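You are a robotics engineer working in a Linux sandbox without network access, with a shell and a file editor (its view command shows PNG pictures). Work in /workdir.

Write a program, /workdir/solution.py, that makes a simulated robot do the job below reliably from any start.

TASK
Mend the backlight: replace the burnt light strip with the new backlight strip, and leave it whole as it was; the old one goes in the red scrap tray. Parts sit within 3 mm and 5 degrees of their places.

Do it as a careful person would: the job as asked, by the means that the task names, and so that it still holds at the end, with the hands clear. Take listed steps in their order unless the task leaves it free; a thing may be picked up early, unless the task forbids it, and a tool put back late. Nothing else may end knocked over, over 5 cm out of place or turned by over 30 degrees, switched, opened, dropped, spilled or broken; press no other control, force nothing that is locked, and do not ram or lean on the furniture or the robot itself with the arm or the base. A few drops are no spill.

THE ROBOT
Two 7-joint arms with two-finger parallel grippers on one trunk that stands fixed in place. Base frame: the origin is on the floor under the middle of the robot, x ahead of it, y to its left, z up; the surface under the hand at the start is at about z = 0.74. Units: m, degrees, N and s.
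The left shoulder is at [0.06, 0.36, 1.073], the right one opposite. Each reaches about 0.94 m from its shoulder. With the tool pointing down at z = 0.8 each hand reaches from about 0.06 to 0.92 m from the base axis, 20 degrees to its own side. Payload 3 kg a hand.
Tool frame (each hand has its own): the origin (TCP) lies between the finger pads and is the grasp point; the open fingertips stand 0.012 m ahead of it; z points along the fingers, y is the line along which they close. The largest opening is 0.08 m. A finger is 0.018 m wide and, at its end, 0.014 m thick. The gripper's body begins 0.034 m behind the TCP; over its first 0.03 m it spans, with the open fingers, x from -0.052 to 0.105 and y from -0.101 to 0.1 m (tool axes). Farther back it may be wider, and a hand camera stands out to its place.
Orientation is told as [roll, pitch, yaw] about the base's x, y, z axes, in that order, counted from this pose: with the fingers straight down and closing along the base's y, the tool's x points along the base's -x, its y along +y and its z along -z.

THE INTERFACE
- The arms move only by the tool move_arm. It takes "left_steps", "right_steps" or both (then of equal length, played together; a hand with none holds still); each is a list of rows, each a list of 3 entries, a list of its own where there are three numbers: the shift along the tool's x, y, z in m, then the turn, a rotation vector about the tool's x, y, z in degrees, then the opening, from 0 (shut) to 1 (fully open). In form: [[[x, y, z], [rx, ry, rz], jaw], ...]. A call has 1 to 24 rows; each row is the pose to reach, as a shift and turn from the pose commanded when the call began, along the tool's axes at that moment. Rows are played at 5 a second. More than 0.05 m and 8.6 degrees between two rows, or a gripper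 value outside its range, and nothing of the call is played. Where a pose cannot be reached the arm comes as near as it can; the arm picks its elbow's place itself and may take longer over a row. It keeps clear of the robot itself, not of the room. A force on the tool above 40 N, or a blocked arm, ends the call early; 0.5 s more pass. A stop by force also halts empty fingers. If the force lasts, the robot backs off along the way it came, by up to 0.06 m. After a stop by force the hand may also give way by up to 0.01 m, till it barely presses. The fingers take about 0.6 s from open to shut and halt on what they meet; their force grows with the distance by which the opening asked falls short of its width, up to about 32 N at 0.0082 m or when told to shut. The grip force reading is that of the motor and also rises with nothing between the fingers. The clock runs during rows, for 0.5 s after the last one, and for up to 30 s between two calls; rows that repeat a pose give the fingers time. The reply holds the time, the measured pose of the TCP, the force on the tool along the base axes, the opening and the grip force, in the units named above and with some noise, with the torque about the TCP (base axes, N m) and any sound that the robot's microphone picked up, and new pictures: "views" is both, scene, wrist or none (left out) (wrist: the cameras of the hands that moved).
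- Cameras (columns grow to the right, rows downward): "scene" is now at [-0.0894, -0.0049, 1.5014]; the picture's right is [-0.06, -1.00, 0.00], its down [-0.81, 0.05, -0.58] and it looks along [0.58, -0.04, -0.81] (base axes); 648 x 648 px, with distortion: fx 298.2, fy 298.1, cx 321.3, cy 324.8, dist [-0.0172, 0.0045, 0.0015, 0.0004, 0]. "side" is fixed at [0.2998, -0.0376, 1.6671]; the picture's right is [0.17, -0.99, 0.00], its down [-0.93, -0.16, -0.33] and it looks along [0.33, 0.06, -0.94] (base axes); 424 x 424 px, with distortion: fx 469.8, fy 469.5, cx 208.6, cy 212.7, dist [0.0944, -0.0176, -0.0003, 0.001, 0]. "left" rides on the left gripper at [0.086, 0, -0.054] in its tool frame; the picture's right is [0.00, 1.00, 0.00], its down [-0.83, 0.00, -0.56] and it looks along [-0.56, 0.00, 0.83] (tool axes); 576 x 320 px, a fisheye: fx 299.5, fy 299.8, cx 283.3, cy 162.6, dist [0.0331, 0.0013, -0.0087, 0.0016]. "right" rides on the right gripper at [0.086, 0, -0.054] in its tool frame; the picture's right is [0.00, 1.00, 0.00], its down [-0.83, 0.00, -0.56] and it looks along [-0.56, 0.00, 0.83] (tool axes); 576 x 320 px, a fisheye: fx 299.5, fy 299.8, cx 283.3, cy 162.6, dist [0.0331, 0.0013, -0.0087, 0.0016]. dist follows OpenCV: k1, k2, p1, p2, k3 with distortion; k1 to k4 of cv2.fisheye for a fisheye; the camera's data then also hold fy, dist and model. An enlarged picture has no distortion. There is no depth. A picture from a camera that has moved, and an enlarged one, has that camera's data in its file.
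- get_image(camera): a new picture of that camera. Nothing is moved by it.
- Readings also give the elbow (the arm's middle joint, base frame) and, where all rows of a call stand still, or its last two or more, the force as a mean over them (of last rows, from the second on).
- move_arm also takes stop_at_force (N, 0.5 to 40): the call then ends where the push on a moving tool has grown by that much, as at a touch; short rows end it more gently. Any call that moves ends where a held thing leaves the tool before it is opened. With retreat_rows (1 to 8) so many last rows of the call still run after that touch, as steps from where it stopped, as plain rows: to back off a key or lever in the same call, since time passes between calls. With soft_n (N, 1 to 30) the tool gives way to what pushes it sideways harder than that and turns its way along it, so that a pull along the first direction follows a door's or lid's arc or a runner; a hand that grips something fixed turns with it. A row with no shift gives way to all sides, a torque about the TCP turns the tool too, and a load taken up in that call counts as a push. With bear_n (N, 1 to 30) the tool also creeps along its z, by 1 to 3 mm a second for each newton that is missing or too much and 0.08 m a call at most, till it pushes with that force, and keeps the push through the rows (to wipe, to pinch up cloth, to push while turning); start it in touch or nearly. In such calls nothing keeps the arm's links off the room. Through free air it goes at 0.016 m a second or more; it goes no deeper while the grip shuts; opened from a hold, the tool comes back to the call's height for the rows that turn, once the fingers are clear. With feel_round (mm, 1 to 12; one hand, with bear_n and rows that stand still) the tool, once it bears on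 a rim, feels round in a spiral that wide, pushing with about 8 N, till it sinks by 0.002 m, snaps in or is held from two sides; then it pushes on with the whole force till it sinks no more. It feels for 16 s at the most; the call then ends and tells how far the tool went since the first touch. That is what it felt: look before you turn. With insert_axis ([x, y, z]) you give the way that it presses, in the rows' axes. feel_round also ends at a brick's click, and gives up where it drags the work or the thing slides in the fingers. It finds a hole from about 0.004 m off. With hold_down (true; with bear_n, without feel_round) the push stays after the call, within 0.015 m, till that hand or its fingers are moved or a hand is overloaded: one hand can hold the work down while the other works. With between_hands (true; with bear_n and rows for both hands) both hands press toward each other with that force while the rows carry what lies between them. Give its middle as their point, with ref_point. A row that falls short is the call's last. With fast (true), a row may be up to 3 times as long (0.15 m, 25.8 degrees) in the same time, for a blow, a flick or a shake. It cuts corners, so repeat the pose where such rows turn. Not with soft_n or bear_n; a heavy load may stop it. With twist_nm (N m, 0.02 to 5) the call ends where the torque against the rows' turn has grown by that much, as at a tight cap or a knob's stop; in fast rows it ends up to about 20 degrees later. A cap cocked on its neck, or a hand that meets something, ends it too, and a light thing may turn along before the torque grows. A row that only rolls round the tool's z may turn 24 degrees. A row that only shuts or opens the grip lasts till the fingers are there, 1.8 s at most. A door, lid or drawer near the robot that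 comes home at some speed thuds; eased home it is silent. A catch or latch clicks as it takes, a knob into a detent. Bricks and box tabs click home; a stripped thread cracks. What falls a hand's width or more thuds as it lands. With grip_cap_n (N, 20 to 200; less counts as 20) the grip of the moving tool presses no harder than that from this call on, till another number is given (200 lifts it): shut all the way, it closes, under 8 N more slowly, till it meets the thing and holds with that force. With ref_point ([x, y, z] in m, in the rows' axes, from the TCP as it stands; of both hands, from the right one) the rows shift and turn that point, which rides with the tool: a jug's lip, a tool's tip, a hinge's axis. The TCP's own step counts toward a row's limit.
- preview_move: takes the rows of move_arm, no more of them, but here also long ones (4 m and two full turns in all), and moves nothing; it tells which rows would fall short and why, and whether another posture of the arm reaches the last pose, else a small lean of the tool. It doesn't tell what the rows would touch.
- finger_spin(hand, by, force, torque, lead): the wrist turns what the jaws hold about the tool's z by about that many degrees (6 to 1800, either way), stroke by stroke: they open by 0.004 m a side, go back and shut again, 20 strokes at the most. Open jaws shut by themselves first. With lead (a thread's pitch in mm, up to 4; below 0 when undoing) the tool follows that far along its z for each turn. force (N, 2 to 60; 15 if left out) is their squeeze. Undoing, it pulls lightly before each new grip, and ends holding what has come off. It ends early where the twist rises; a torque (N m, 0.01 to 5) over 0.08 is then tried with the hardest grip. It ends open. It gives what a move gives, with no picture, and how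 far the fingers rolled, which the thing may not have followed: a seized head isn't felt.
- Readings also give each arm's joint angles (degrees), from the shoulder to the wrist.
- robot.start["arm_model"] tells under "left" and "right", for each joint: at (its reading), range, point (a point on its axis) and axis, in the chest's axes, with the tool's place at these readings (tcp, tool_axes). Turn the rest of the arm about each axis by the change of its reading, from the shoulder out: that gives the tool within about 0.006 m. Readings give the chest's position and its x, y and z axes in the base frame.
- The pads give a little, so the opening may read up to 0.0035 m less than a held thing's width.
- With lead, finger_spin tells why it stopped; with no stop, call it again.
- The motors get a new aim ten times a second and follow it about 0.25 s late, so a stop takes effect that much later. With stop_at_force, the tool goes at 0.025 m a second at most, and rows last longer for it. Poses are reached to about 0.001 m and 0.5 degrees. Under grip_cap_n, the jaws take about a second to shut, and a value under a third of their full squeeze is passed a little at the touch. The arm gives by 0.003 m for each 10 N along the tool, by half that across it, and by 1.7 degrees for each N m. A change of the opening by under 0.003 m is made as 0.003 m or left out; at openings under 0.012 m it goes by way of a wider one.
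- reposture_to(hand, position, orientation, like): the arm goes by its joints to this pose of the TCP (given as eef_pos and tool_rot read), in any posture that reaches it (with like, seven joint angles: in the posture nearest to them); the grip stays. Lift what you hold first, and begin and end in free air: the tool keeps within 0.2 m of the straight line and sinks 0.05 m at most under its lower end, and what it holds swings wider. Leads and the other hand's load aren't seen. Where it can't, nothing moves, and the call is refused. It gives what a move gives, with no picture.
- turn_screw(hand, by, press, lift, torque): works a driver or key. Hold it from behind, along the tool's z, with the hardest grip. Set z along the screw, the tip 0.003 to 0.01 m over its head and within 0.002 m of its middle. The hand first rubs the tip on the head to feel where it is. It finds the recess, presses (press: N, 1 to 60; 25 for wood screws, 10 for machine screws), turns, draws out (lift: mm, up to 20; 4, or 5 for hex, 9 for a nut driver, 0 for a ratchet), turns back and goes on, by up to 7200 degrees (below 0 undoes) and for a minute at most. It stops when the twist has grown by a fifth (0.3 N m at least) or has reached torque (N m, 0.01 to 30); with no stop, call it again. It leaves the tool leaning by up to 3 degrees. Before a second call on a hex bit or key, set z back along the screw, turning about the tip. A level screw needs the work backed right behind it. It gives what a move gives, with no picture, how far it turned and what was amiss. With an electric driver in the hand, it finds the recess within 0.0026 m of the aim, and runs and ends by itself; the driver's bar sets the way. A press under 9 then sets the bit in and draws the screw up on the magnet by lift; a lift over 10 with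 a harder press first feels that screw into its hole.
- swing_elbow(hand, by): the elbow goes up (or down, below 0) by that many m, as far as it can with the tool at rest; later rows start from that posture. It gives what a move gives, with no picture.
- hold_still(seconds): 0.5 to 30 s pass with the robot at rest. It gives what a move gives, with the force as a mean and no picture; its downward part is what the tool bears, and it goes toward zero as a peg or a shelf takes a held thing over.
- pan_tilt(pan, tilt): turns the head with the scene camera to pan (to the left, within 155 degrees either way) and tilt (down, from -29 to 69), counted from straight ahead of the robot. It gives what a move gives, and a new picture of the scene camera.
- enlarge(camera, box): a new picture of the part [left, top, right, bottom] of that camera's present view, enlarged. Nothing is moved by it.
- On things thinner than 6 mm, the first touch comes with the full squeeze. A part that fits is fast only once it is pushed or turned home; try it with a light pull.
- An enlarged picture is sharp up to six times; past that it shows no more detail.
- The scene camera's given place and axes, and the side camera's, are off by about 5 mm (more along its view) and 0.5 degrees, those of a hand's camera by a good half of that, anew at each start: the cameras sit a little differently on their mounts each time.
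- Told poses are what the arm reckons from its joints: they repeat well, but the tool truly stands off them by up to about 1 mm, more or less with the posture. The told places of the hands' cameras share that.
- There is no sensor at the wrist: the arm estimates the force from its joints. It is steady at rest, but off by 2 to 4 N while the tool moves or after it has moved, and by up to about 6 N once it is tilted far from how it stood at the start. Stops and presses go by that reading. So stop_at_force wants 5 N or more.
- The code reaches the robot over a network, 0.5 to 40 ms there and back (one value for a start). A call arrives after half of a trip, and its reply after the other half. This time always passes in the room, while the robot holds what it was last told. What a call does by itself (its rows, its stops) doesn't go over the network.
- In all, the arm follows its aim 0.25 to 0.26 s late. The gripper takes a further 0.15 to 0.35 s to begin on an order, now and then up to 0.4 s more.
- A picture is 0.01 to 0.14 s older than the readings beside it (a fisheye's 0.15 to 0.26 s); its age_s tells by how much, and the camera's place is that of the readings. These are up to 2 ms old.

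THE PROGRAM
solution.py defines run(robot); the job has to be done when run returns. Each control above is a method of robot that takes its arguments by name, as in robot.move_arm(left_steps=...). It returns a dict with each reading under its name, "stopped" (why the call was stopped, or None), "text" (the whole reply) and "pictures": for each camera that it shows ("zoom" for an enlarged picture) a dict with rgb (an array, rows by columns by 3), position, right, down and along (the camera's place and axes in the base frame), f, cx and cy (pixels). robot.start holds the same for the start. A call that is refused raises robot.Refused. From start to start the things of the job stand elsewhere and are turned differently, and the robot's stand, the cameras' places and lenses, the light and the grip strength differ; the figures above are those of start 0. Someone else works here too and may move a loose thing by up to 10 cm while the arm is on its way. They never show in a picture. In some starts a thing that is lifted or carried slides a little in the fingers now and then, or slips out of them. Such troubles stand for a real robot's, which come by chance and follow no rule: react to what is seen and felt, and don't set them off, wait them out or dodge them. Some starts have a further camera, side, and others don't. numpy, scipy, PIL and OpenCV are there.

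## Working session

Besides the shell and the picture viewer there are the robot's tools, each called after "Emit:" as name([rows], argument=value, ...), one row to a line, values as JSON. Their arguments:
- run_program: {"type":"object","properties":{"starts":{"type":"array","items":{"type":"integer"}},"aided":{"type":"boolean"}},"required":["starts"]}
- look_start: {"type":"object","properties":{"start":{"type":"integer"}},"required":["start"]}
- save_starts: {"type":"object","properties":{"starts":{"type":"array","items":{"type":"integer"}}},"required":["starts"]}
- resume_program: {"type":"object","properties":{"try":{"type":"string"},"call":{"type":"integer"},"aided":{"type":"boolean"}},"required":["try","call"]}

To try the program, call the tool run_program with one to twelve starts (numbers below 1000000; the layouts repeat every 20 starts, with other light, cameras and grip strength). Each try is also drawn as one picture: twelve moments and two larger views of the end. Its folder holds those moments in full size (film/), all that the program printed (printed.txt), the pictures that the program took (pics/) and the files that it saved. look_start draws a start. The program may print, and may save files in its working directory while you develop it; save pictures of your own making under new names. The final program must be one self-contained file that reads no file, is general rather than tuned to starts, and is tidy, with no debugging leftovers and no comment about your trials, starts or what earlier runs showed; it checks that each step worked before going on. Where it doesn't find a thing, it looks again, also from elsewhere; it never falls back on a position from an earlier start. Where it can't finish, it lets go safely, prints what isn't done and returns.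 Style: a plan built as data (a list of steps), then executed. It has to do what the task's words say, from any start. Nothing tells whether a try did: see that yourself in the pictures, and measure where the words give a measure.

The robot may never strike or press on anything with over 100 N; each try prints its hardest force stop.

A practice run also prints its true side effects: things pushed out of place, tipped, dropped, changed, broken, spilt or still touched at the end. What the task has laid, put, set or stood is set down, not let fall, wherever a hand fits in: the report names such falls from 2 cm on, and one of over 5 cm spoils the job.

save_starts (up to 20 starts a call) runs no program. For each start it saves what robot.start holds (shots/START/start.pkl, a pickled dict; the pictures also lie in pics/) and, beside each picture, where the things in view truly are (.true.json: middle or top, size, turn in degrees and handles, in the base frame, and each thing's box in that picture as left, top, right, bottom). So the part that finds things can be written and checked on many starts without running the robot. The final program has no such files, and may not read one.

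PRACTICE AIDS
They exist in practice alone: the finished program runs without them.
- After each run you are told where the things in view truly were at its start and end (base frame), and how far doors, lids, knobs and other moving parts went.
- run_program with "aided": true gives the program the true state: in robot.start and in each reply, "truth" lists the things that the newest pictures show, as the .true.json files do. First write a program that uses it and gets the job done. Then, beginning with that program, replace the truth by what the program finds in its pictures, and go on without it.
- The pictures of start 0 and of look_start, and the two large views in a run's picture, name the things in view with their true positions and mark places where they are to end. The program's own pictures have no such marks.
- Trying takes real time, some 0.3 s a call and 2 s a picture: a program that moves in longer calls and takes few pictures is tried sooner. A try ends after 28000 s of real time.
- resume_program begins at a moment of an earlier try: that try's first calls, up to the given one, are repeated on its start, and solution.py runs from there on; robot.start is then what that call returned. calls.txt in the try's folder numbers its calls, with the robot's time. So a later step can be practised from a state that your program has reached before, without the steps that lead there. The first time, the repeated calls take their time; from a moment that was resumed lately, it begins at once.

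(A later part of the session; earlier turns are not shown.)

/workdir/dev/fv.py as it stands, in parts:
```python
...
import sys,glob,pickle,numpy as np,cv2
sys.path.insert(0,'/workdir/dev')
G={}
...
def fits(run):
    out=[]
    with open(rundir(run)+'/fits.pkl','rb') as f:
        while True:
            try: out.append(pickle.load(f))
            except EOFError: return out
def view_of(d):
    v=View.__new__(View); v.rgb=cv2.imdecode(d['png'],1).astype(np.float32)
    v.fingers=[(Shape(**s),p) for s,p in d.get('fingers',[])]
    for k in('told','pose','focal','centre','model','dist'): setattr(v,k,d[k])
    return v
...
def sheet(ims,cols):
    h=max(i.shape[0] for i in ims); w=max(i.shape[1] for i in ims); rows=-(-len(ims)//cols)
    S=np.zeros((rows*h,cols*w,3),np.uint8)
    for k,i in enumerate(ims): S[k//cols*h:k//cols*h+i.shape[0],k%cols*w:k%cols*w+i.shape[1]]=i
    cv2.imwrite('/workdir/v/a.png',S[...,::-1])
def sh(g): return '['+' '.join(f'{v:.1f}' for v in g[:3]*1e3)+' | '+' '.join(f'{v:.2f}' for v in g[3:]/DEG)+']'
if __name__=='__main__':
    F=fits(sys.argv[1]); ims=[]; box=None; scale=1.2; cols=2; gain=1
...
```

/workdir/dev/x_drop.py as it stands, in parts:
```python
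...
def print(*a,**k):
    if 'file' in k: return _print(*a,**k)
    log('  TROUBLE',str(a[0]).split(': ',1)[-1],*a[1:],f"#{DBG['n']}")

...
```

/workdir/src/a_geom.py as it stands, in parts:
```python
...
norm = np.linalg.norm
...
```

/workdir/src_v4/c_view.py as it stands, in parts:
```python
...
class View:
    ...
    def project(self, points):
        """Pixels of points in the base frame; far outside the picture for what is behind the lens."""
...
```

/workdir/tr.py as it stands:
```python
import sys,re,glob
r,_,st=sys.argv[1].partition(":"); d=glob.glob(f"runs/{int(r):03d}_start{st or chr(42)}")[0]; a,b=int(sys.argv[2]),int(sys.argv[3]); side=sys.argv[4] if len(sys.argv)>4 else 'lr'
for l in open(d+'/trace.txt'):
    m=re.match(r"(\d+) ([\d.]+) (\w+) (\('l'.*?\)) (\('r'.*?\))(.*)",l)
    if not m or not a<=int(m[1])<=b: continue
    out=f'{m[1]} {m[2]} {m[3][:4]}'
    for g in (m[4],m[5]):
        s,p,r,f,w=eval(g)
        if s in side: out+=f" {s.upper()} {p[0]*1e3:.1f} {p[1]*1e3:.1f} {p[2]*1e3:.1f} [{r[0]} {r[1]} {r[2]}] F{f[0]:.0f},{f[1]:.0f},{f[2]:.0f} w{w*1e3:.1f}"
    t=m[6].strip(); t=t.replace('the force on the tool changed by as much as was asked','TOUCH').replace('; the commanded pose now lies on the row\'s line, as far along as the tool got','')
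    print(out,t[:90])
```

Emit:
run_program(starts=[0,2,6,7,9,13,17,19], aided=true)

```text
start 0: the program ran to its end; ended at 752 s after 513 calls; force stops 1, the hardest at 40 N; side effects: none; picture: runs/031_start0/film.png
truly, at the start (base frame, m): new backlight strip middle [0.617, 0.085, 0.763], turned 0.0 degrees; framed diffuser middle [0.647, -0.14, 0.782], turned -90.0 degrees; long rim bar middle [0.556, -0.14, 0.786], turned -90.0 degrees; long rim bar middle [0.738, -0.14, 0.786], turned -90.0 degrees; short rim bar middle [0.647, 0.012, 0.786], turned -90.0 degrees; short rim bar middle [0.647, -0.291, 0.786], turned -90.0 degrees; backlight scrap top [0.617, 0.195, 0.752], turned -90.0 degrees; red scrap tray middle [0.617, 0.195, 0.759], turned -90.0 degrees; repair board middle [0.617, -0.17, 0.749], turned -90.0 degrees; backlight pan middle [0.647, -0.14, 0.768], turned -90.0 degrees; yellow cloth middle [0.82, 0.434, 0.76], its own corners [[0.727, 0.504, 0.741], [0.762, 0.402, 0.741], [0.882, 0.339, 0.741], [0.813, 0.52, 0.758]], 22% lying open
truly, at the end (base frame, m): backlight strip middle [0.592, -0.14, 0.762], turned -90.0 degrees; backlight strip middle [0.702, -0.141, 0.762], turned -90.0 degrees; new backlight strip middle [0.617, 0.085, 0.763], turned 0.0 degrees; framed diffuser middle [0.823, -0.469, 0.753], turned -94.0 degrees; blue support pin middle [0.592, -0.062, 0.767], turned -90.0 degrees; blue support pin middle [0.592, -0.166, 0.767], turned -90.0 degrees; blue support pin middle [0.689, -0.402, 0.754], turned 52.0 degrees; blue support pin middle [0.647, -0.166, 0.767], turned -90.0 degrees; blue support pin middle [0.702, -0.062, 0.767], turned -90.0 degrees; blue support pin middle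 [0.702, -0.166, 0.767], turned -90.0 degrees; long rim bar middle [0.503, -0.28, 0.754], turned -90.0 degrees; long rim bar middle [0.465, -0.168, 0.754], turned -90.0 degrees; short rim bar middle [0.502, -0.049, 0.754], turned -179.0 degrees; short rim bar middle [0.543, -0.529, 0.754], turned 0.0 degrees; burnt light strip middle [0.647, -0.14, 0.762], turned -90.0 degrees; backlight scrap top [0.617, 0.195, 0.752], turned -90.0 degrees

start 2: the program ran to its end; ended at 577 s after 372 calls; force stops 1, the hardest at 40 N; side effects: none; picture: runs/031_start2/film.png
truly, at the start (base frame, m): new backlight strip middle [0.467, 0.185, 0.763], turned 0.0 degrees; framed diffuser middle [0.497, -0.04, 0.782], turned -90.0 degrees; long rim bar middle [0.406, -0.04, 0.786], turned -90.0 degrees; long rim bar middle [0.588, -0.04, 0.786], turned -90.0 degrees; short rim bar middle [0.497, 0.111, 0.786], turned -90.0 degrees; short rim bar middle [0.497, -0.191, 0.786], turned -90.0 degrees; backlight scrap top [0.467, 0.295, 0.752], turned -90.0 degrees; leaflet middle [0.756, -0.128, 0.873], turned -88.0 degrees; red scrap tray middle [0.467, 0.295, 0.759], turned -90.0 degrees; backlight pan middle [0.497, -0.04, 0.768], turned -90.0 degrees; repair board middle [0.467, -0.07, 0.749], turned -90.0 degrees; yellow cloth middle [0.67, 0.534, 0.76], its own corners [[0.577, 0.603, 0.741], [0.612, 0.502, 0.741], [0.733, 0.439, 0.741], [0.663, 0.62, 0.758]], 22% lying open
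truly, at the end (base frame, m): backlight strip middle [0.442, -0.041, 0.762], turned -90.0 degrees; backlight strip middle [0.552, -0.041, 0.762], turned -90.0 degrees; new backlight strip middle [0.467, 0.185, 0.763], turned 0.0 degrees; framed diffuser middle [0.537, -0.356, 0.755], turned -90.0 degrees; blue support pin middle [0.442, 0.037, 0.767], turned -90.0 degrees; blue support pin middle [0.442, -0.067, 0.767], turned -90.0 degrees; blue support pin middle [0.517, 0.028, 0.758], turned 94.0 degrees; blue support pin middle [0.497, -0.067, 0.767], turned -90.0 degrees; blue support pin middle [0.552, 0.037, 0.767], turned -90.0 degrees; blue support pin middle [0.552, -0.067, 0.767], turned -90.0 degrees; long rim bar middle [0.354, -0.18, 0.754], turned -90.0 degrees; long rim bar middle [0.316, -0.071, 0.754], turned -90.0 degrees; short rim bar middle [0.353, 0.049, 0.754], turned -180.0 degrees; short rim bar middle [0.392, -0.43, 0.754], turned 0.0 degrees; burnt light strip middle [0.497, -0.041, 0.762], turned -90.0 degrees; backlight scrap top [0.467, 0.295, 0.752], turned -90.0 degrees

start 6: the program ran to its end; ended at 1082 s after 761 calls; force stops 4, the hardest at 40 N; side effects: none; picture: runs/031_start6/film.png
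truly, at the start (base frame, m): new backlight strip middle [0.467, 0.185, 0.763], turned 0.0 degrees; framed diffuser middle [0.497, -0.04, 0.782], turned -90.0 degrees; long rim bar middle [0.406, -0.04, 0.786], turned -90.0 degrees; long rim bar middle [0.588, -0.04, 0.786], turned -90.0 degrees; short rim bar middle [0.497, 0.111, 0.786], turned -90.0 degrees; short rim bar middle [0.497, -0.191, 0.786], turned -90.0 degrees; backlight scrap top [0.467, 0.295, 0.752], turned -90.0 degrees; red scrap tray middle [0.467, 0.295, 0.759], turned -90.0 degrees; leaflet middle [0.791, -0.083, 0.873], turned -86.0 degrees; backlight pan middle [0.497, -0.04, 0.768], turned -90.0 degrees; repair board middle [0.467, -0.07, 0.749], turned -90.0 degrees; yellow cloth middle [0.67, 0.534, 0.76], its own corners [[0.577, 0.604, 0.741], [0.612, 0.502, 0.741], [0.732, 0.439, 0.741], [0.663, 0.62, 0.758]], 22% lying open
truly, at the end (base frame, m): backlight strip middle [0.442, -0.041, 0.762], turned -90.0 degrees; backlight strip middle [0.552, -0.041, 0.762], turned -90.0 degrees; new backlight strip middle [0.497, -0.041, 0.762], turned -90.0 degrees; framed diffuser middle [0.515, -0.374, 0.755], turned -92.0 degrees; blue support pin middle [0.442, 0.037, 0.767], turned -90.0 degrees; blue support pin middle [0.442, -0.067, 0.767], turned -90.0 degrees; blue support pin middle [0.54, -0.372, 0.756], turned 111.0 degrees; blue support pin middle [0.538, -0.391, 0.756], turned -159.0 degrees; blue support pin middle [0.552, 0.037, 0.767], turned -90.0 degrees; blue support pin middle [0.552, -0.067, 0.767], turned -90.0 degrees; long rim bar middle [0.354, -0.18, 0.754], turned -90.0 degrees; long rim bar middle [0.316, -0.07, 0.754], turned -90.0 degrees; short rim bar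 middle [0.352, 0.05, 0.754], turned -180.0 degrees; short rim bar middle [0.393, -0.429, 0.754], turned 1.0 degrees; burnt light strip middle [0.468, 0.294, 0.757], turned 0.0 degrees; backlight scrap top [0.467, 0.295, 0.752], turned -90.0 degrees

start 7: the program ran to its end; ended at 503 s after 331 calls; force stops 0; side effects: none; picture: runs/031_start7/film.png
truly, at the start (base frame, m): new backlight strip middle [0.517, 0.135, 0.763], turned 0.0 degrees; framed diffuser middle [0.547, -0.09, 0.782], turned -90.0 degrees; long rim bar middle [0.456, -0.09, 0.786], turned -90.0 degrees; long rim bar middle [0.638, -0.09, 0.786], turned -90.0 degrees; short rim bar middle [0.547, 0.061, 0.786], turned -90.0 degrees; short rim bar middle [0.547, -0.241, 0.786], turned -90.0 degrees; backlight scrap top [0.517, 0.245, 0.752], turned -90.0 degrees; red scrap tray middle [0.517, 0.245, 0.759], turned -90.0 degrees; backlight pan middle [0.547, -0.09, 0.768], turned -90.0 degrees; repair board middle [0.517, -0.12, 0.749], turned -90.0 degrees; leaflet middle [0.839, -0.03, 0.873], turned -95.0 degrees; yellow cloth middle [0.72, 0.484, 0.76], its own corners [[0.627, 0.554, 0.741], [0.662, 0.452, 0.741], [0.782, 0.389, 0.741], [0.713, 0.57, 0.758]], 22% lying open
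truly, at the end (base frame, m): backlight strip middle [0.498, -0.101, 0.762], turned -87.0 degrees; backlight strip middle [0.607, -0.095, 0.762], turned -87.0 degrees; new backlight strip middle [0.517, 0.135, 0.763], turned 0.0 degrees; framed diffuser middle [0.584, -0.409, 0.755], turned -90.0 degrees; blue support pin middle [0.493, -0.023, 0.767], turned -87.0 degrees; blue support pin middle [0.499, -0.127, 0.767], turned -87.0 degrees; blue support pin middle [0.475, 0.013, 0.76], turned -87.0 degrees; blue support pin middle [0.554, -0.124, 0.767], turned -87.0 degrees; blue support pin middle [0.603, -0.017, 0.767], turned -87.0 degrees; blue support pin middle [0.609, -0.121, 0.767], turned -87.0 degrees; long rim bar middle [0.403, -0.231, 0.754], turned -90.0 degrees; long rim bar middle [0.366, -0.119, 0.754], turned -90.0 degrees; short rim bar middle [0.403, 0.001, 0.754], turned -180.0 degrees; short rim bar middle [0.439, -0.479, 0.754], turned 0.0 degrees; burnt light strip middle [0.553, -0.098, 0.762], turned -87.0 degrees; backlight scrap top [0.517, 0.245, 0.752], turned -90.0 degrees

start 9: the program ran to its end; ended at 1216 s after 880 calls; force stops 1, the hardest at 40 N; side effects: backlight diffuser is still touched; picture: runs/031_start9/film.png
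truly, at the start (base frame, m): new backlight strip middle [0.517, 0.135, 0.763], turned 0.0 degrees; framed diffuser middle [0.547, -0.09, 0.782], turned -90.0 degrees; long rim bar middle [0.456, -0.09, 0.786], turned -90.0 degrees; long rim bar middle [0.638, -0.09, 0.786], turned -90.0 degrees; short rim bar middle [0.547, 0.061, 0.786], turned -90.0 degrees; short rim bar middle [0.547, -0.241, 0.786], turned -90.0 degrees; backlight scrap top [0.517, 0.245, 0.752], turned -90.0 degrees; backlight pan middle [0.547, -0.09, 0.768], turned -90.0 degrees; repair board middle [0.517, -0.12, 0.749], turned -90.0 degrees; red scrap tray middle [0.517, 0.245, 0.759], turned -90.0 degrees; leaflet middle [0.842, -0.119, 0.873], turned -88.0 degrees; yellow cloth middle [0.72, 0.484, 0.76], its own corners [[0.627, 0.554, 0.741], [0.662, 0.452, 0.741], [0.782, 0.389, 0.741], [0.713, 0.57, 0.758]], 22% lying open
truly, at the end (base frame, m): backlight strip middle [0.493, -0.091, 0.762], turned -90.0 degrees; backlight strip middle [0.603, -0.092, 0.762], turned -90.0 degrees; new backlight strip middle [0.548, -0.091, 0.762], turned -90.0 degrees; framed diffuser middle [0.548, -0.091, 0.782], turned -91.0 degrees; blue support pin middle [0.493, -0.013, 0.767], turned -90.0 degrees; blue support pin middle [0.548, -0.013, 0.766], turned -71.0 degrees; blue support pin middle [0.45, -0.319, 0.756], turned -68.0 degrees; blue support pin middle [0.603, -0.014, 0.767], turned -90.0 degrees; long rim bar middle [0.405, -0.231, 0.754], turned -90.0 degrees; long rim bar middle [0.366, -0.12, 0.754], turned -90.0 degrees; short rim bar middle [0.402, 0.0, 0.754], turned -180.0 degrees; short rim bar middle [0.443, -0.479, 0.754], turned 0.0 degrees; burnt light strip middle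 [0.518, 0.244, 0.757], turned 0.0 degrees; backlight scrap top [0.517, 0.245, 0.752], turned -90.0 degrees; backlight pan middle [0.548, -0.091, 0.768], turned -90.0 degrees; repair board middle [0.517, -0.12, 0.749], turned -90.0 degrees

start 13: the program ran to its end; ended at 1183 s after 739 calls; force stops 3, the hardest at 40 N; side effects: none; picture: runs/031_start13/film.png
truly, at the start (base frame, m): new backlight strip middle [0.517, 0.085, 0.763], turned 0.0 degrees; framed diffuser middle [0.547, -0.14, 0.782], turned -90.0 degrees; long rim bar middle [0.456, -0.14, 0.786], turned -90.0 degrees; long rim bar middle [0.638, -0.14, 0.786], turned -90.0 degrees; short rim bar middle [0.547, 0.011, 0.786], turned -90.0 degrees; short rim bar middle [0.547, -0.291, 0.786], turned -90.0 degrees; backlight scrap top [0.517, 0.195, 0.752], turned -90.0 degrees; red scrap tray middle [0.517, 0.195, 0.759], turned -90.0 degrees; repair board middle [0.517, -0.17, 0.749], turned -90.0 degrees; backlight pan middle [0.547, -0.14, 0.768], turned -90.0 degrees; yellow cloth middle [0.72, 0.434, 0.76], its own corners [[0.627, 0.503, 0.741], [0.662, 0.402, 0.741], [0.783, 0.339, 0.741], [0.713, 0.52, 0.758]], 22% lying open; leaflet middle [0.827, -0.112, 0.873], turned -81.0 degrees
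truly, at the end (base frame, m): backlight strip middle [0.5, -0.142, 0.762], turned -89.0 degrees; backlight strip middle [0.61, -0.14, 0.762], turned -89.0 degrees; new backlight strip middle [0.555, -0.14, 0.762], turned -89.0 degrees; framed diffuser middle [0.555, -0.165, 0.789], turned -89.0 degrees; blue support pin middle [0.499, -0.064, 0.767], turned -89.0 degrees; blue support pin middle [0.554, -0.063, 0.766], turned 0.0 degrees; blue support pin middle [0.556, -0.167, 0.766], turned -53.0 degrees; blue support pin middle [0.609, -0.062, 0.767], turned -89.0 degrees; long rim bar middle [0.403, -0.281, 0.754], turned -90.0 degrees; long rim bar middle [0.365, -0.172, 0.754], turned -90.0 degrees; short rim bar middle [0.403, -0.05, 0.754], turned -180.0 degrees; short rim bar middle [0.443, -0.531, 0.754], turned 0.0 degrees; burnt light strip middle [0.518, 0.194, 0.757], turned 0.0 degrees; backlight scrap top [0.517, 0.194, 0.752], turned -90.0 degrees; red scrap tray middle [0.517, 0.194, 0.759], turned -90.0 degrees; repair board middle [0.517, -0.17, 0.749], turned -90.0 degrees

start 17: the program ran to its end; ended at 571 s after 372 calls; force stops 1, the hardest at 40 N; side effects: none; picture: runs/031_start17/film.png
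truly, at the start (base frame, m): new backlight strip middle [0.467, 0.185, 0.763], turned 0.0 degrees; framed diffuser middle [0.497, -0.04, 0.782], turned -90.0 degrees; long rim bar middle [0.406, -0.04, 0.786], turned -90.0 degrees; long rim bar middle [0.588, -0.04, 0.786], turned -90.0 degrees; short rim bar middle [0.497, 0.111, 0.786], turned -90.0 degrees; short rim bar middle [0.497, -0.191, 0.786], turned -90.0 degrees; backlight scrap top [0.467, 0.295, 0.752], turned -90.0 degrees; red scrap tray middle [0.467, 0.295, 0.759], turned -90.0 degrees; leaflet middle [0.773, -0.146, 0.873], turned -83.0 degrees; backlight pan middle [0.497, -0.04, 0.768], turned -90.0 degrees; repair board middle [0.467, -0.07, 0.749], turned -90.0 degrees; yellow cloth middle [0.67, 0.534, 0.76], its own corners [[0.577, 0.604, 0.741], [0.612, 0.502, 0.741], [0.732, 0.439, 0.741], [0.663, 0.62, 0.758]], 22% lying open
truly, at the end (base frame, m): backlight strip middle [0.442, -0.04, 0.762], turned -90.0 degrees; backlight strip middle [0.552, -0.041, 0.762], turned -90.0 degrees; new backlight strip middle [0.467, 0.185, 0.763], turned 0.0 degrees; framed diffuser middle [0.537, -0.356, 0.755], turned -90.0 degrees; blue support pin middle [0.442, 0.038, 0.767], turned -90.0 degrees; blue support pin middle [0.442, -0.066, 0.767], turned -90.0 degrees; blue support pin middle [0.315, 0.121, 0.756], turned -90.0 degrees; blue support pin middle [0.496, -0.066, 0.768], turned -90.0 degrees; blue support pin middle [0.552, 0.037, 0.767], turned -90.0 degrees; blue support pin middle [0.552, -0.067, 0.767], turned -90.0 degrees; long rim bar middle [0.354, -0.18, 0.754], turned -90.0 degrees; long rim bar middle [0.316, -0.069, 0.754], turned -90.0 degrees; short rim bar middle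 [0.353, 0.052, 0.754], turned 180.0 degrees; short rim bar middle [0.392, -0.429, 0.754], turned 0.0 degrees; burnt light strip middle [0.497, -0.04, 0.762], turned -90.0 degrees; backlight scrap top [0.467, 0.295, 0.752], turned -90.0 degrees

start 19: the program ran to its end; ended at 1069 s after 762 calls; force stops 2, the hardest at 45 N; side effects: backlight pan was pushed out of place; picture: runs/031_start19/film.png
truly, at the start (base frame, m): new backlight strip middle [0.517, 0.085, 0.763], turned 0.0 degrees; framed diffuser middle [0.547, -0.14, 0.782], turned -90.0 degrees; long rim bar middle [0.456, -0.14, 0.786], turned -90.0 degrees; long rim bar middle [0.638, -0.14, 0.786], turned -90.0 degrees; short rim bar middle [0.547, 0.011, 0.786], turned -90.0 degrees; short rim bar middle [0.547, -0.291, 0.786], turned -90.0 degrees; backlight scrap top [0.517, 0.195, 0.752], turned -90.0 degrees; red scrap tray middle [0.517, 0.195, 0.759], turned -90.0 degrees; backlight pan middle [0.547, -0.14, 0.768], turned -90.0 degrees; repair board middle [0.517, -0.17, 0.749], turned -90.0 degrees; leaflet middle [0.844, -0.1, 0.873], turned -80.0 degrees; yellow cloth middle [0.72, 0.434, 0.76], its own corners [[0.627, 0.504, 0.741], [0.662, 0.402, 0.741], [0.782, 0.339, 0.741], [0.713, 0.52, 0.758]], 22% lying open
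truly, at the end (base frame, m): backlight strip middle [0.492, -0.084, 0.762], turned -91.0 degrees; backlight strip middle [0.602, -0.086, 0.762], turned -91.0 degrees; new backlight strip middle [0.547, -0.085, 0.762], turned -91.0 degrees; framed diffuser middle [0.588, -0.456, 0.755], turned -90.0 degrees; blue support pin middle [0.493, -0.007, 0.767], turned -91.0 degrees; blue support pin middle [0.491, -0.111, 0.767], turned -92.0 degrees; blue support pin middle [0.365, 0.019, 0.756], turned 158.0 degrees; blue support pin middle [0.518, -0.111, 0.758], turned -85.0 degrees; blue support pin middle [0.603, -0.008, 0.767], turned -91.0 degrees; blue support pin middle [0.601, -0.112, 0.767], turned -91.0 degrees; long rim bar middle [0.403, -0.28, 0.754], turned -89.0 degrees; long rim bar middle [0.365, -0.171, 0.754], turned -90.0 degrees; short rim bar middle [0.403, -0.049, 0.754], turned 180.0 degrees; short rim bar middle [0.442, -0.53, 0.754], turned 1.0 degrees; burnt light strip middle [0.518, 0.194, 0.757], turned 0.0 degrees; backlight scrap top [0.517, 0.196, 0.752], turned -90.0 degrees
```

```bash
cd /workdir; python lg.py 31 | sed 's/.*-frb//' | cut -c1-1900
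```

```text
##### runs/031_start0
 | -d <DROP diffuser down 0.58 [40, -316, 44] 0 #245 > <G diffuser [([37,-316,0],0)> <TRUE diffuser [39, -316, 0] h 14 yaw -90.0 tilt 0 > | find_  <ROW 0 > | -lsp <DROP up 0.82 [0, 77, 48] -1 #306 > <G [([2,77,11],-1)> <TRUE [1, 77, 15] h 17 yaw -90.0 tilt 5 > <G [([2,76,11],0)> <TRUE [1, 77, 15] h 17 yaw -90.0 tilt 5 > <STAND UP #327 > <G [([44,-336,1],0)> <TRUE [45, -334, -2] h 16 yaw -1.0 tilt 90 > <does not stay upright. #363 > <STAND UP #365 > <G [([48,-359,1],0)> <TRUE [48, -357, -2] h 16 yaw 8.0 tilt 90 > <is not between fingers. #400 > <G [([48,-360,1],-88)> <TRUE [49, -358, -2] h 16 yaw 9.0 tilt 90 > <is not between fingers. #415 > <G [([47,-361,1],-119)> <TRUE [48, -359, -2] h 16 yaw 12.0 tilt 90 > <STAND UP #432 > <G [([52,-342,1],-1)> <TRUE [57, -343, -4] h 16 yaw 36.0 tilt 90 > <does not stay upright. #468 > <STAND UP #470 > <G [([45,-317,1],-1)> <TRUE [46, -318, -4] h 17 yaw -6.0 tilt 90 > <is not between fingers. #508 > <GAVE UP take off the > | give_  <Not done: take off ; take off ; scrap ; put in ; put in ; put in ; put #512> END 752.1 
##### runs/031_start13
 | -d <DROP diffuser down 0.55 [40, -315, 43] 0 #234 > <G diffuser [([38,-317,0],0)> <TRUE diffuser [38, -317, 0] h 14 yaw -90.0 tilt 0 > | find_  <ROW 0 > | -lsp | -rsp <DROP down 0.74 [-98, -230, 44] 0 #341 > <G [([-95,-231,0],0)> <TRUE [-98, -230, 0] h 16 yaw -90.0 tilt 0 > <STAND UP #355 > <G [([44,-338,2],0)> <TRUE [44, -336, 0] h 16 yaw 10.0 tilt 90 > <does not stay upright. #391 > <STAND UP #392 > <G [([39,-369,2],0)> <TRUE [39, -369, 2] h 16 yaw -51.0 tilt 0 > <STOOD > <#437 40Nr> | scrap bs | +ns t0.1 | +rsp t2.8 | +lsp <DROP across 0.33 [-83, 115, 50] 0 #539 > <G [([-103,124,0],0)> <TRUE [-105, 125, 0] h 16 yaw -90.0 tilt 0 > <G [([-177,160,0],0)> <TRUE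 [-180, 161, 0] h 16 yaw 0.0 tilt 0 > <sits askew in fingers. #595 > t3.9 | +d <DROP diffuser across 0.93 [0, 0, 79] 0 #656 > <G diffuser [([3,-25,40],0)> <TRUE diffuser [3, -26, 41] h 14 yaw -90.0 tilt 0 > <diffuser is not between fingers. #669 > <G diffuser [([5,-25,34],0)> <TRUE diffuser [4, -26, 27] h 29 yaw -90.0 tilt 3 > <#685 40Nr> <diffuser is not between fingers. #686 > <G diffuser [([5,-25,34],0)> <TRUE diffuser [5, -25, 27] h 29 yaw -90.0 tilt 3 > <diffuser is not between fingers. #702 > <G diffuser [([6,-25,34],1)> <TRUE diffuser [6, -26, 27] h 29 yaw -89.0 tilt 3 > <diffuser is not between fingers. #717 > <G diffuser [([7,-25,34],1)> <TRUE diffuser [7, -25, 27] h 29 yaw -89.0 tilt 3 > <diffuser is not between fingers. #733 > <GAVE UP put in diffuser > | give_  END 1182.7
##### runs/031_start17
 | -d <DROP diffuser across 0.56 [27, -218, 79] 0 #219 > <G diffuser [([23,-193,32],0)> <TRUE diffuser [23, -182, 0] h 84 yaw -90.0 tilt 13 > <#244 40Nr> | find_  <ROW 0 > | -lsp <DROP down 0.33 [-182, 160, 45] 0 #288 > <G [([-182,160,0],0)> <TRUE [-183, 160, -1] h 16 yaw -89.0 tilt 0 > | -rsp <DROP up 0.40 [-1, -27, 50] -1 #346 > <G [([3,-27,11],-1)> <TRUE [0, -26, 18] h 16 yaw -90.0 tilt 1 > <DRAG F=-1 to [-19, -25, 11] > <had to be slid clear first. #359 > <#362 out of reach> <TRUE [-1, -26, 12] h 16 yaw -90.0 tilt 4 > <right arm cannot reach. #362 > <#364 out of reach> <TRUE [-1, -26, 12] h 16 yaw -90.0 tilt 4 > <right arm cannot reach. #364 > <#366 out of reach> <TRUE [-1, -26, 12] h 16 yaw -90.0 tilt 4 > <right arm cannot reach. #366 > <#368 out of reach> <TRUE [-1, -26, 12] h 16 yaw -90.0 tilt 4 > <right arm cannot reach. #368 > <GAVE UP take off the > | give_  <Not done: take off ; scrap ; put in ; put in ; put in ; put in diffuse #371> END 571.1 
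##### runs/031_start19
 | -d | find_  <ROW 0 > | -lsp <DROP up 0.75 [0, 76, 48] 0 #271 > <G [([2,77,11],0)> <TRUE [0, 77, 17] h 17 yaw -89.0 tilt 5 > <G [([3,77,11],-16)> <TRUE [0, 77, 17] h 17 yaw -89.0 tilt 5 > <STAND UP #293 > <G [([37,-330,2],0)> <TRUE [35, -331, -4] h 23 yaw 121.0 tilt 132 > <does not stay upright. #328 > <STAND UP #330 > <G [([41,-327,2],0)> <TRUE [41, -329, 0] h 16 yaw 74.0 tilt 90 > <does not stay upright. #365 > <STAND UP #367 > <G [([42,-347,2],0)> <TRUE [40, -346, 0] h 16 yaw 180.0 tilt 90 > <does not stay upright. #402 > <STAND UP #404 > <G [([43,-326,2],0)> <TRUE [42, -328, 2] h 16 yaw 160.0 tilt 0 > <STOOD > | -rsp <DROP across 0.83 [-97, -231, 49] 0 #489 > <G [([-80,-193,0],0)> <TRUE [-80, -194, 0] h 16 yaw -90.0 tilt 0 > <STAND UP #503 > <G [([44,-329,2],0)> <TRUE [43, -328, -4] h 23 yaw 68.0 tilt 132 > <#537 40Nr> <does not stay upright. #539 > <STAND UP #540 > <G [([40,-324,2],0)> <TRUE [41, -326, 0] h 16 yaw 4.0 tilt 90 > <does not stay upright. #576 > <STAND UP #577 > <G [([39,-332,2],0)> <TRUE [39, -332, 2] h 16 yaw -69.0 tilt 0 > <STOOD > | scrap bs | +ns t0.1 | +rsp <DROP down 0.26 [0, -28, 29] -1 #696 > <G [([-34,-42,4],-1)> <TRUE [-32, -45, 2] h 16 yaw -118.0 tilt 90 > <#710 40Nr> <DRAG F=0 to [-30, 198, 4] > <had to be slid clear first. #710 > <G [([-56,136,19],-30)> <TRUE [-54, 134, 11] h 16 yaw -91.0 tilt 3 > <DRAG F=8 to [-55, 121, 19] > <had to be slid clear first. #728 > <#733 out of reach> <TRUE [-54, 133, 11] h 17 yaw -91.0 tilt 6 > <right arm cannot reach. #733 > <#736 out of reach> <TRUE [-54, 133, 11] h 17 yaw -91.0 tilt 6 > <right arm cannot reach. #736 > <#739 out of reach> <TRUE [-54, 133, 11] h 17 yaw -91.0 tilt 6 > <right arm cannot reach. #739 > <GAVE UP put in the > | give_  | +lsp <#743 out of reach> <right arm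 cannot reach. #743 > <#746 out of reach> <right arm cannot reach. #746 > <#749 out of reach> <right arm cannot reach. #74
##### runs/031_start2
 | -d <DROP diffuser across 0.29 [18, -138, 79] 0 #234 > <G diffuser [([9,-87,43],0)> <TRUE diffuser [10, -88, 41] h 14 yaw -90.0 tilt 0 > | find_  <ROW 0 > | -lsp <DROP up 0.73 [0, 77, 49] 0 #289 > <G [([13,70,11],0)> <TRUE [18, 70, -2] h 22 yaw -133.0 tilt 133 > <G [([16,71,4],-91)> <TRUE [18, 70, -2] h 22 yaw -133.0 tilt 133 > <#310 40Nr> <is not between fingers. #311 > <G [([20,68,4],-105)> <TRUE [19, 68, 1] h 16 yaw 94.0 tilt 90 > <something is in way of gripping . #324 > <G [([20,68,4],-120)> <TRUE [19, 68, 1] h 16 yaw 94.0 tilt 90 > <something is in way of gripping . #337 > <G [([20,68,4],-120)> <TRUE [19, 68, 1] h 16 yaw 94.0 tilt 90 > <something is in way of gripping . #351 > <G [([21,68,4],-120)> <TRUE [19, 68, 1] h 16 yaw 94.0 tilt 90 > <something is in way of gripping . #365 > <GAVE UP take off the > | give_  <Not done: take off ; take off ; scrap ; put in ; put in ; put in ; put #371> END 577.3 
##### runs/031_start6
 <#215 40Nl> | -d <DROP diffuser across 0.40 [23, -178, 79] 0 #243 > <G diffuser [([17,-143,40],0)> <TRUE diffuser [16, -142, 40] h 14 yaw -90.0 tilt 0 > | find_  <ROW 0 > | -lsp | -rsp <DROP across 0.97 [-98, -230, 48] 0 #349 > <G [([-93,-225,0],0)> <TRUE [-95, -225, -1] h 16 yaw -51.0 tilt 0 > | scrap bs | +ns t0.2 | +rsp <DROP across 0.18 [-57, -146, 49] 0 #445 > <G [([-127,-186,0],0)> <TRUE [-127, -186, -1] h 16 yaw 137.0 tilt 0 > <#469 40Nr> <something is in way of gripping . #482 > <G [([-98,-229,0],0)> <TRUE [-99, -229, -1] h 16 yaw -133.0 tilt 0 > <something is in way of gripping . #498 > <G [([-97,-229,0],0)> <TRUE [-99, -229, -1] h 16 yaw -133.0 tilt 0 > <#525 40Nr> <sits askew in fingers. #546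 > <STAND UP #548 > <G [([43,-339,2],0)> <TRUE [42, -336, -1] h 16 yaw -175.0 tilt 90 > <is not between fingers. #580 > <G [([42,-340,2],-74)> <TRUE [42, -338, -1] h 16 yaw -175.0 tilt 90 > <is not between fingers. #595 > <GAVE UP put in the > | give_  | +lsp <DROP up 0.90 [-182, 160, 49] 0 #616 > <G [([-180,160,0],0)> <TRUE [-182, 159, -1] h 16 yaw -90.0 tilt 0 > <G [([-181,159,0],0)> <TRUE [-182, 159, -1] h 16 yaw -90.0 tilt 0 > <STAND UP #642 > <G [([45,-356,2],0)> <TRUE [36, -329, -5] h 23 yaw 124.0 tilt 132 > <does not stay upright. #678 > <STAND UP #680 > <G [([44,-331,2],0)> <TRUE [43, -332, -1] h 16 yaw 113.0 tilt 90 > <is not between fingers. #713 > <G [([44,-332,2],0)> <TRUE [42, -332, -1] h 16 yaw 111.0 tilt 90 > <something is in way of gripping . #727 > <G [([44,-332,2],-75)> <TRUE [42, -332, -1] h 16 yaw 111.0 tilt 90 > <something is in way of gripping . #741 > <G [([44,-332,2],-75)> <TRUE [42, -332, -1] h 16 yaw 111.0 tilt 90 > <something is in way of gripping . #755 > <GAVE UP put in the > | give_  <Not done: put in ; put in diffuser #760 > END 1081.8
##### runs/031_start7
 | -d <DROP diffuser up 0.26 [0, -2, 61] 0 #233 > <G diffuser [([2,-1,27],-1)> <TRUE diffuser [1, -2, 27] h 14 yaw -90.0 tilt 0 > | find_  <ROW 0 > | -lsp <DROP across 0.41 [-116, 130, 49] -1 #293 > <G [([-90,125,41],-1)> <TRUE [-71, 114, 4] h 16 yaw -90.0 tilt 0 > <G [([-85,119,41],-1)> <TRUE [-71, 114, 4] h 16 yaw -90.0 tilt 0 > <DRAG F=7 to [-79, 106, 4] > <had to be slid clear first. #313 > <#318 out of reach> <TRUE [-72, 102, 4] h 16 yaw -87.0 tilt 0 > <right arm cannot reach. #318 > <#321 out of reach> <TRUE [-72, 102, 4] h 16 yaw -87.0 tilt 0 > <right arm cannot reach. #321 > <#324 out of reach> <TRUE [-72, 102, 4] h 16 yaw -87.0 tilt 0 > <right arm cannot reach. #324 > <#327 out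 of reach> <TRUE [-72, 102, 4] h 16 yaw -87.0 tilt 0 > <right arm cannot reach. #327 > <GAVE UP take off the > | give_  <Not done: take off ; take off ; scrap ; put in ; put in ; put in ; put #330> END 502.8 
##### runs/031_start9
 <#211 40Nl> | -d <DROP diffuser across 0.66 [32, -258, 79] 0 #239 > <G diffuser [([26,-210,30],0)> <TRUE diffuser [27, -211, 0] h 74 yaw -90.0 tilt 11 > | find_  <ROW 0 > | -lsp <DROP down 0.43 [-182, 161, 44] 0 #301 > <G [([-178,161,0],0)> <TRUE [-181, 162, 0] h 16 yaw -89.0 tilt 0 > <G [([-178,160,0],-15)> <TRUE [-181, 162, 0] h 16 yaw -89.0 tilt 0 > | -rsp | scrap bs | +ns t-0.3 | +rsp <DROP down 0.22 [-1, -28, 29] 0 #450 > <G [([1,-28,11],0)> <TRUE [-1, -27, 13] h 18 yaw -87.0 tilt 7 > <STAND UP #465 > <G [([34,-338,2],0)> <TRUE [34, -336, 0] h 16 yaw 178.0 tilt 90 > <does not stay upright. #501 > <STAND UP #503 > <G [([40,-357,2],0)> <TRUE [40, -354, 0] h 16 yaw -179.0 tilt 90 > <does not stay upright. #539 > <STAND UP #541 > <G [([40,-329,2],0)> <TRUE [40, -328, 2] h 16 yaw -113.0 tilt 0 > <STOOD > <is not between fingers. #599 > <G [([-87,-284,0],0)> <TRUE [-91, -282, 0] h 16 yaw -124.0 tilt 0 > <STAND UP #615 > <G [([45,-339,2],0)> <TRUE [46, -336, 0] h 16 yaw -180.0 tilt 90 > <does not stay upright. #651 > <STAND UP #653 > <G [([47,-350,2],0)> <TRUE [46, -349, -4] h 23 yaw 70.0 tilt 132 > <does not stay upright. #689 > <GAVE UP put in the > | give_  <STAND UP #691 > <G [([39,-319,2],0)> <TRUE [39, -321, 0] h 16 yaw 0.0 tilt 90 > <does not stay upright. #727 > <STAND UP #731 > <G [([40,-333,2],0)> <TRUE [40, -332, 2] h 16 yaw -68.0 tilt 0 > <STOOD > | +lsp t3.8 | +d <DROP diffuser up 0.94 [40, -318, 79] 0 #825 > <G diffuser [([39,-318,0],0)> <TRUE diffuser [40, -317, 0] h 14 yaw -90.0 tilt 0 > t0.4 END 1215.7
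```

```bash
cd /workdir && cat > dev/capset.py <<'EOF'
import sys,re,pickle; sys.path.insert(0,'/workdir/dev')
from fv import *
def build(runs):
    out=[]
    for run in runs:
        seen=set()
        for k,d in enumerate(fits(run)):
            g=d['group']
            if len(g)==1 and g[0][0]['patch'] and g[0][0]['patch'][0]==['blue'] and d['n'] not in seen and d['pose'][2,3]<0.748+0.2:
                seen.add(d['n']); ts=[t for t in d['truth'] if 'pin' in t['name']]
                t=min(ts,key=lambda t:norm(np.array(t['centre'][:2])-d['guess'][:2,3]))
                d=dict(d); d['truth']=t; d['run']=run; d['k']=k; out.append(d)
    return out
if __name__=='__main__':
    S=build([a for a in sys.argv[1:]]); pickle.dump(S,open('/workdir/dev/caps.pkl','wb')); print(len(S))
    ims=[]
    for i,d in enumerate(S):
        v=view_of(d); c=v.project(np.array(d['truth']['centre'])).astype(int)
        im=cv2.getRectSubPix(v.rgb,(56,56),(float(c[0]),float(c[1]))).astype(np.uint8); im=cv2.resize(im,None,fx=2.2,fy=2.2,interpolation=cv2.INTER_CUBIC)
        cv2.putText(im,f"{i} t{d['truth']['tilt']}"+'o'*bool(d['truth'].get('old')),(2,12),0,.4,(255,255,0),1); ims.append(im)
    sheet(ims,12)
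EOF
python dev/capset.py 31:0 31:2 31:6 31:7 31:9 31:13 31:17 31:19; python -c "
import pickle; S=pickle.load(open('/workdir/dev/caps.pkl','rb')); print(S[3]['truth'])"
```

```text
71
{'name': 'blue support pin', 'centre': [0.694, -0.497, 0.756], 'size': [0.013, 0.013, 0.016], 'yaw': 8.0, 'tilt': 90, 'foot_top_z': [0.748, 0.764]}
```

View /workdir/v/a.png

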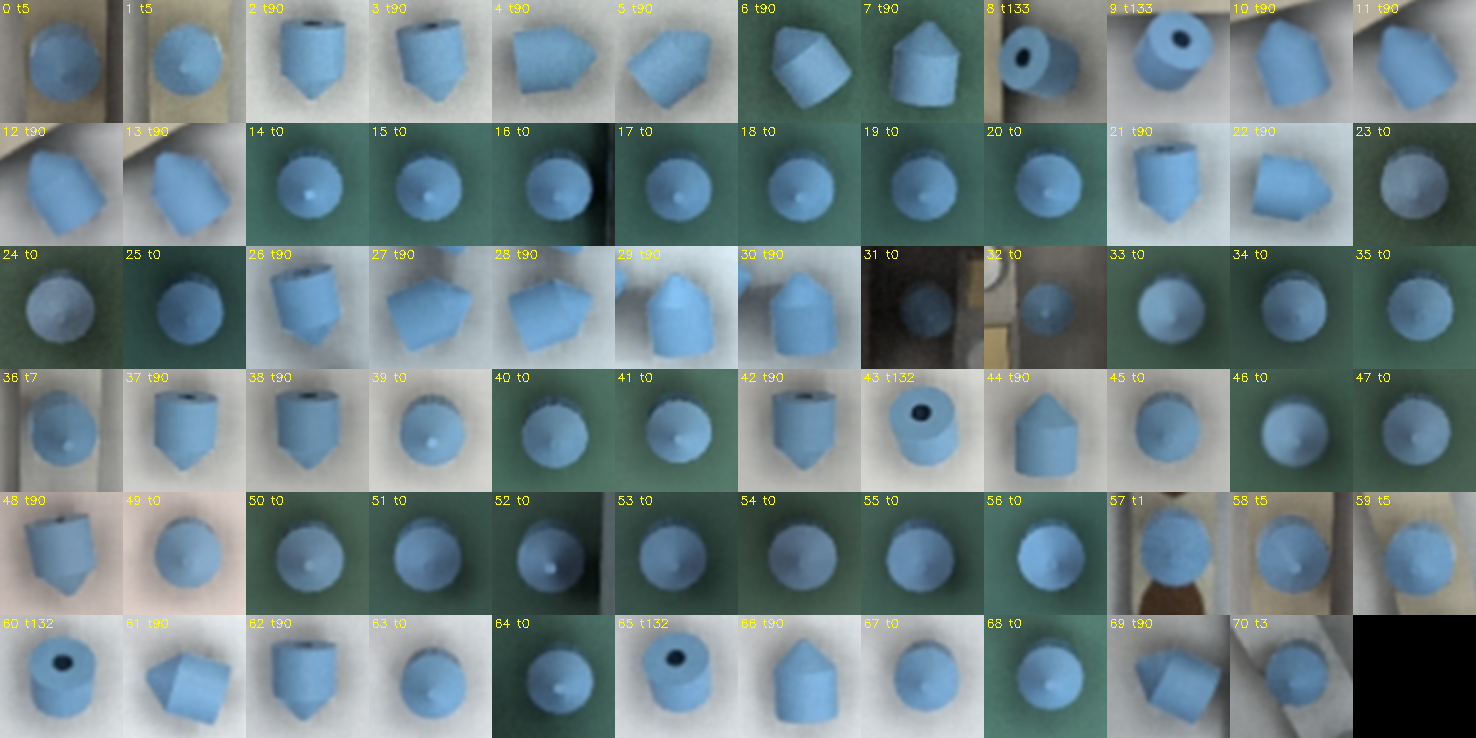

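```bash
cd /workdir && python tr.py 31:17 353 363 r | cut -c1-190; sed -n '/#362 t=/p' runs/031_start17/log.txt | cut -c1-300; python tr.py 31:7 309 319 r | cut -c1-150;  python tr.py 31:13 662 670 r | cut -c1-110; python tr.py 31:13 681 687 r | cut -c1-110; python tr.py 31:6 476 483 r | cut -c1-110
```

```text
353 544.1 move R 500.3 -10.3 841.8 [0.2 0.2 89.7] F-1,-0,0 w23.9 [0.149, 0.5509, 1.3229] [0.32, -0.379, 1.2701]
354 545.3 hold R 500.3 -10.6 841.9 [0.2 0.1 89.4] F-1,0,0 w23.9 [0.149, 0.5509, 1.3229] [0.319, -0.379, 1.2699]
355 545.3 get_ R 500.3 -10.6 841.9 [0.2 0.1 89.4] F-1,0,0 w23.9 taken [0.149, 0.5509, 1.3229] [0.319, -0.379, 1.2699]
356 551.4 move R 496.0 -65.3 833.1 [-0.1 0.5 -90.7] F0,0,1 w0.0 [0.149, 0.5509, 1.3229] [0.2009, -0.237, 1.341]
357 552.1 move R 495.9 -64.8 796.6 [0.0 0.0 -90.7] F-1,1,-1 w0.0 [0.149, 0.5509, 1.3229] [0.2121, -0.211, 1.3209]
358 554.1 move R 496.6 -63.8 789.0 [0.0 -0.1 -90.6] F-0,-1,0 w0.0 stopped in row 7 (right hand): TOUCH [0.149, 0.5509, 1.3229] [0.202, -0.189, 1.3121]
359 555.5 move R 473.3 -63.4 783.2 [0.1 -0.1 -90.6] F0,-0,-1 w0.0 heard: snap [0.149, 0.5509, 1.3229] [0.1949, -0.1891, 1.3171]
360 557.0 hold R 473.7 -63.6 783.5 [0.0 -0.1 -90.6] F0,0,-0 w0.0 [0.149, 0.5509, 1.3229] [0.1949, -0.1891, 1.3171]
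361 558.1 move R 473.5 -64.3 833.6 [0.0 -0.1 -90.6] F-0,-0,0 w0.0 [0.149, 0.5509, 1.3229] [0.1731, -0.216, 1.344]
362 560.2 move R 475.2 -75.5 878.8 [0.2 -0.1 -131.9] F-1,-1,0 w0.0 right hand out of reach, approached as far as the arm can: row 6 (row 6: joint 7 at its en
363 561.7 hold R 475.3 -76.0 878.5 [0.2 -0.2 -131.9] F-1,-1,0 w0.0 [0.149, 0.5509, 1.3229] [0.002, -0.0469, 1.1481]
  #362 t=560.2 right hand out of reach, approached as far as the arm can: row 6 (row 6: joint 7 at its end (1 is at the shoulder); short by 0.006 m and 5.0 degrees)
309 473.4 get_ R 463.7 85.2 872.3 [-0.1 -0.1 89.4] F-0,0,1 w24.0 taken [0.2099, 0.517, 1.3171] [0.1359, -0.1509, 1.3119]
310 479.6 move R 468.8 29.0 833.2 [-0.1 0.3 -88.1] F1,0,0 w0.0 [0.2099, 0.517, 1.3171] [0.0711, -0.0899, 1.2559]
311 480.6 move R 468.9 28.0 789.0 [0.0 0.2 -87.9] F0,0,0 w0.0 [0.2099, 0.517, 1.3171] [0.0821, -0.0749, 1.2309]
312 482.0 move R 468.7 29.3 787.4 [-0.1 0.2 -87.8] F-0,-0,1 w0.0 stopped in row 4 (right hand): TOUCH [0.2099, 0.517, 1.3171] [0.0817, -0.0741, 1.23]
313 483.1 move R 468.4 15.5 787.3 [0.0 0.3 -87.7] F-0,5,7 w0.0 [0.2099, 0.517, 1.3171] [0.0819, -0.0759, 1.234]
314 484.6 hold R 468.4 15.5 787.2 [0.0 0.2 -87.8] F0,6,7 w0.0 [0.2099, 0.517, 1.3171] [0.0819, -0.0759, 1.234]
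315 485.5 move R 468.4 15.5 787.2 [0.0 0.2 -87.8] F0,6,7 w0.0 [0.2099, 0.517, 1.3171] [0.0819, -0.0759, 1.234]
316 486.6 move R 467.6 12.3 829.3 [0.0 0.0 -87.8] F-2,0,-1 w0.0 [0.2099, 0.517, 1.3171] [0.0686, -0.09, 1.257]
317 487.3 move R 467.8 13.0 831.2 [0.0 0.0 -87.8] F-1,-1,-1 w0.0 [0.2099, 0.517, 1.3171] [0.0686, -0.09, 1.257]
318 489.1 move R 468.6 3.0 871.2 [0.0 0.1 -123.8] F1,-0,1 w0.0 right hand out of reach, approached as far as the arm can: row 5 (row 5: joint 7 at its
319 490.6 hold R 468.8 2.9 871.1 [-0.1 0.1 -123.7] F1,-0,1 w0.0 [0.2099, 0.517, 1.3171] [-0.008, -0.0411, 1.0591]
662 919.7 move R 460.5 -125.0 863.8 [0.3 -0.2 90.2] F1,-1,1 w24.0 [0.2329, 0.4952, 1.315] [0.2479, -0.447, 1.3
663 920.9 hold R 460.6 -125.2 863.9 [0.3 -0.2 90.0] F1,-1,1 w24.0 [0.2329, 0.4952, 1.315] [0.2479, -0.447, 1.3
664 920.9 get_ R 460.6 -125.2 863.9 [0.3 -0.2 90.0] F1,-1,1 w24.0 taken [0.2329, 0.4952, 1.315] [0.2479, -0.44
665 926.2 move R 460.8 -166.3 855.4 [0.2 -0.2 90.2] F1,-0,1 w24.0 [0.2329, 0.4952, 1.315] [0.235, -0.4668, 1.3
666 926.9 move R 461.3 -166.9 827.4 [0.2 -0.1 90.1] F0,-2,2 w24.0 [0.2329, 0.4952, 1.315] [0.2541, -0.461, 1.3
667 928.4 move R 460.9 -166.9 805.3 [0.2 -0.1 90.1] F-0,-1,1 w24.0 [0.2329, 0.4952, 1.315] [0.2689, -0.459, 1.
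668 930.3 move R 461.2 -166.8 799.5 [0.1 -0.1 90.1] F-0,-2,2 w23.9 stopped in row 7 (right hand): TOUCH [0.232
669 936.0 move R 460.4 -166.9 798.8 [0.4 0.0 89.9] F-3,-3,1 w6.6 [0.2329, 0.4952, 1.315] [0.274, -0.4568, 1.3]
670 937.5 hold R 460.4 -166.9 798.8 [0.4 0.0 89.9] F-3,-3,1 w6.6 [0.2329, 0.4952, 1.315] [0.274, -0.4568, 1.3]
681 982.1 move R 462.0 -165.5 847.4 [-0.3 2.6 90.2] F0,-0,2 w23.6 [0.2329, 0.4952, 1.315] [0.2341, -0.436, 1.3
682 982.8 move R 462.0 -165.2 818.8 [-0.2 2.7 90.2] F1,-0,1 w23.6 [0.2329, 0.4952, 1.315] [0.2559, -0.4329, 1.
683 984.3 move R 462.3 -164.5 797.6 [-0.2 2.7 90.2] F1,-0,1 w23.6 [0.2329, 0.4952, 1.315] [0.273, -0.435, 1.30
684 985.5 move R 462.5 -164.9 796.9 [-0.3 2.7 90.2] F0,-1,2 w23.6 stopped in row 3 (right hand): TOUCH [0.2329
685 988.2 move R 461.7 -164.9 797.0 [0.2 2.7 90.0] F0,-1,2 w16.6 stopped in row 1 (right hand): the force on t
686 993.9 move R 460.6 -164.9 797.2 [0.4 2.8 89.9] F0,-1,1 w6.6 [0.2329, 0.4952, 1.315] [0.2739, -0.4362, 1.30
687 995.4 hold R 460.6 -164.9 797.2 [0.4 2.8 89.9] F0,-1,1 w6.6 [0.2329, 0.4952, 1.315] [0.2739, -0.4362, 1.30
476 686.2 move R 399.1 -213.6 834.0 [0.2 -0.1 90.1] F-1,1,-3 w24.1 [0.1469, 0.5521, 1.3219] [0.188, -0.443, 1.
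477 686.9 move R 399.2 -213.6 832.2 [0.2 -0.1 90.1] F-0,1,-2 w24.1 [0.1469, 0.5521, 1.3219] [0.1902, -0.442, 1
478 688.0 hold R 399.2 -213.6 832.2 [0.2 -0.1 90.1] F-0,1,-2 w24.1 [0.1469, 0.5521, 1.3219] [0.1902, -0.442, 1
479 688.0 get_ R 399.2 -213.6 832.2 [0.2 -0.1 90.1] F-0,1,-2 w24.1 taken [0.1469, 0.5521, 1.3219] [0.1902, -0.
480 689.7 move R 399.2 -266.5 811.7 [0.2 -0.2 90.2] F-2,1,-2 w24.1 [0.1469, 0.5521, 1.3219] [0.1889, -0.4561, 
481 690.5 move R 399.7 -266.3 784.1 [0.2 -0.1 90.1] F-1,1,-1 w24.1 [0.1471, 0.5521, 1.3232] [0.2198, -0.4618, 
482 691.9 move R 399.7 -266.5 774.1 [0.2 -0.1 90.1] F-2,-1,1 w24.1 stopped in row 4 (right hand): TOUCH [0.147
483 693.4 hold R 399.8 -266.7 774.3 [0.2 -0.1 90.1] F-2,-1,0 w24.1 [0.1471, 0.5521, 1.3219] [0.23, -0.4649, 1.
```

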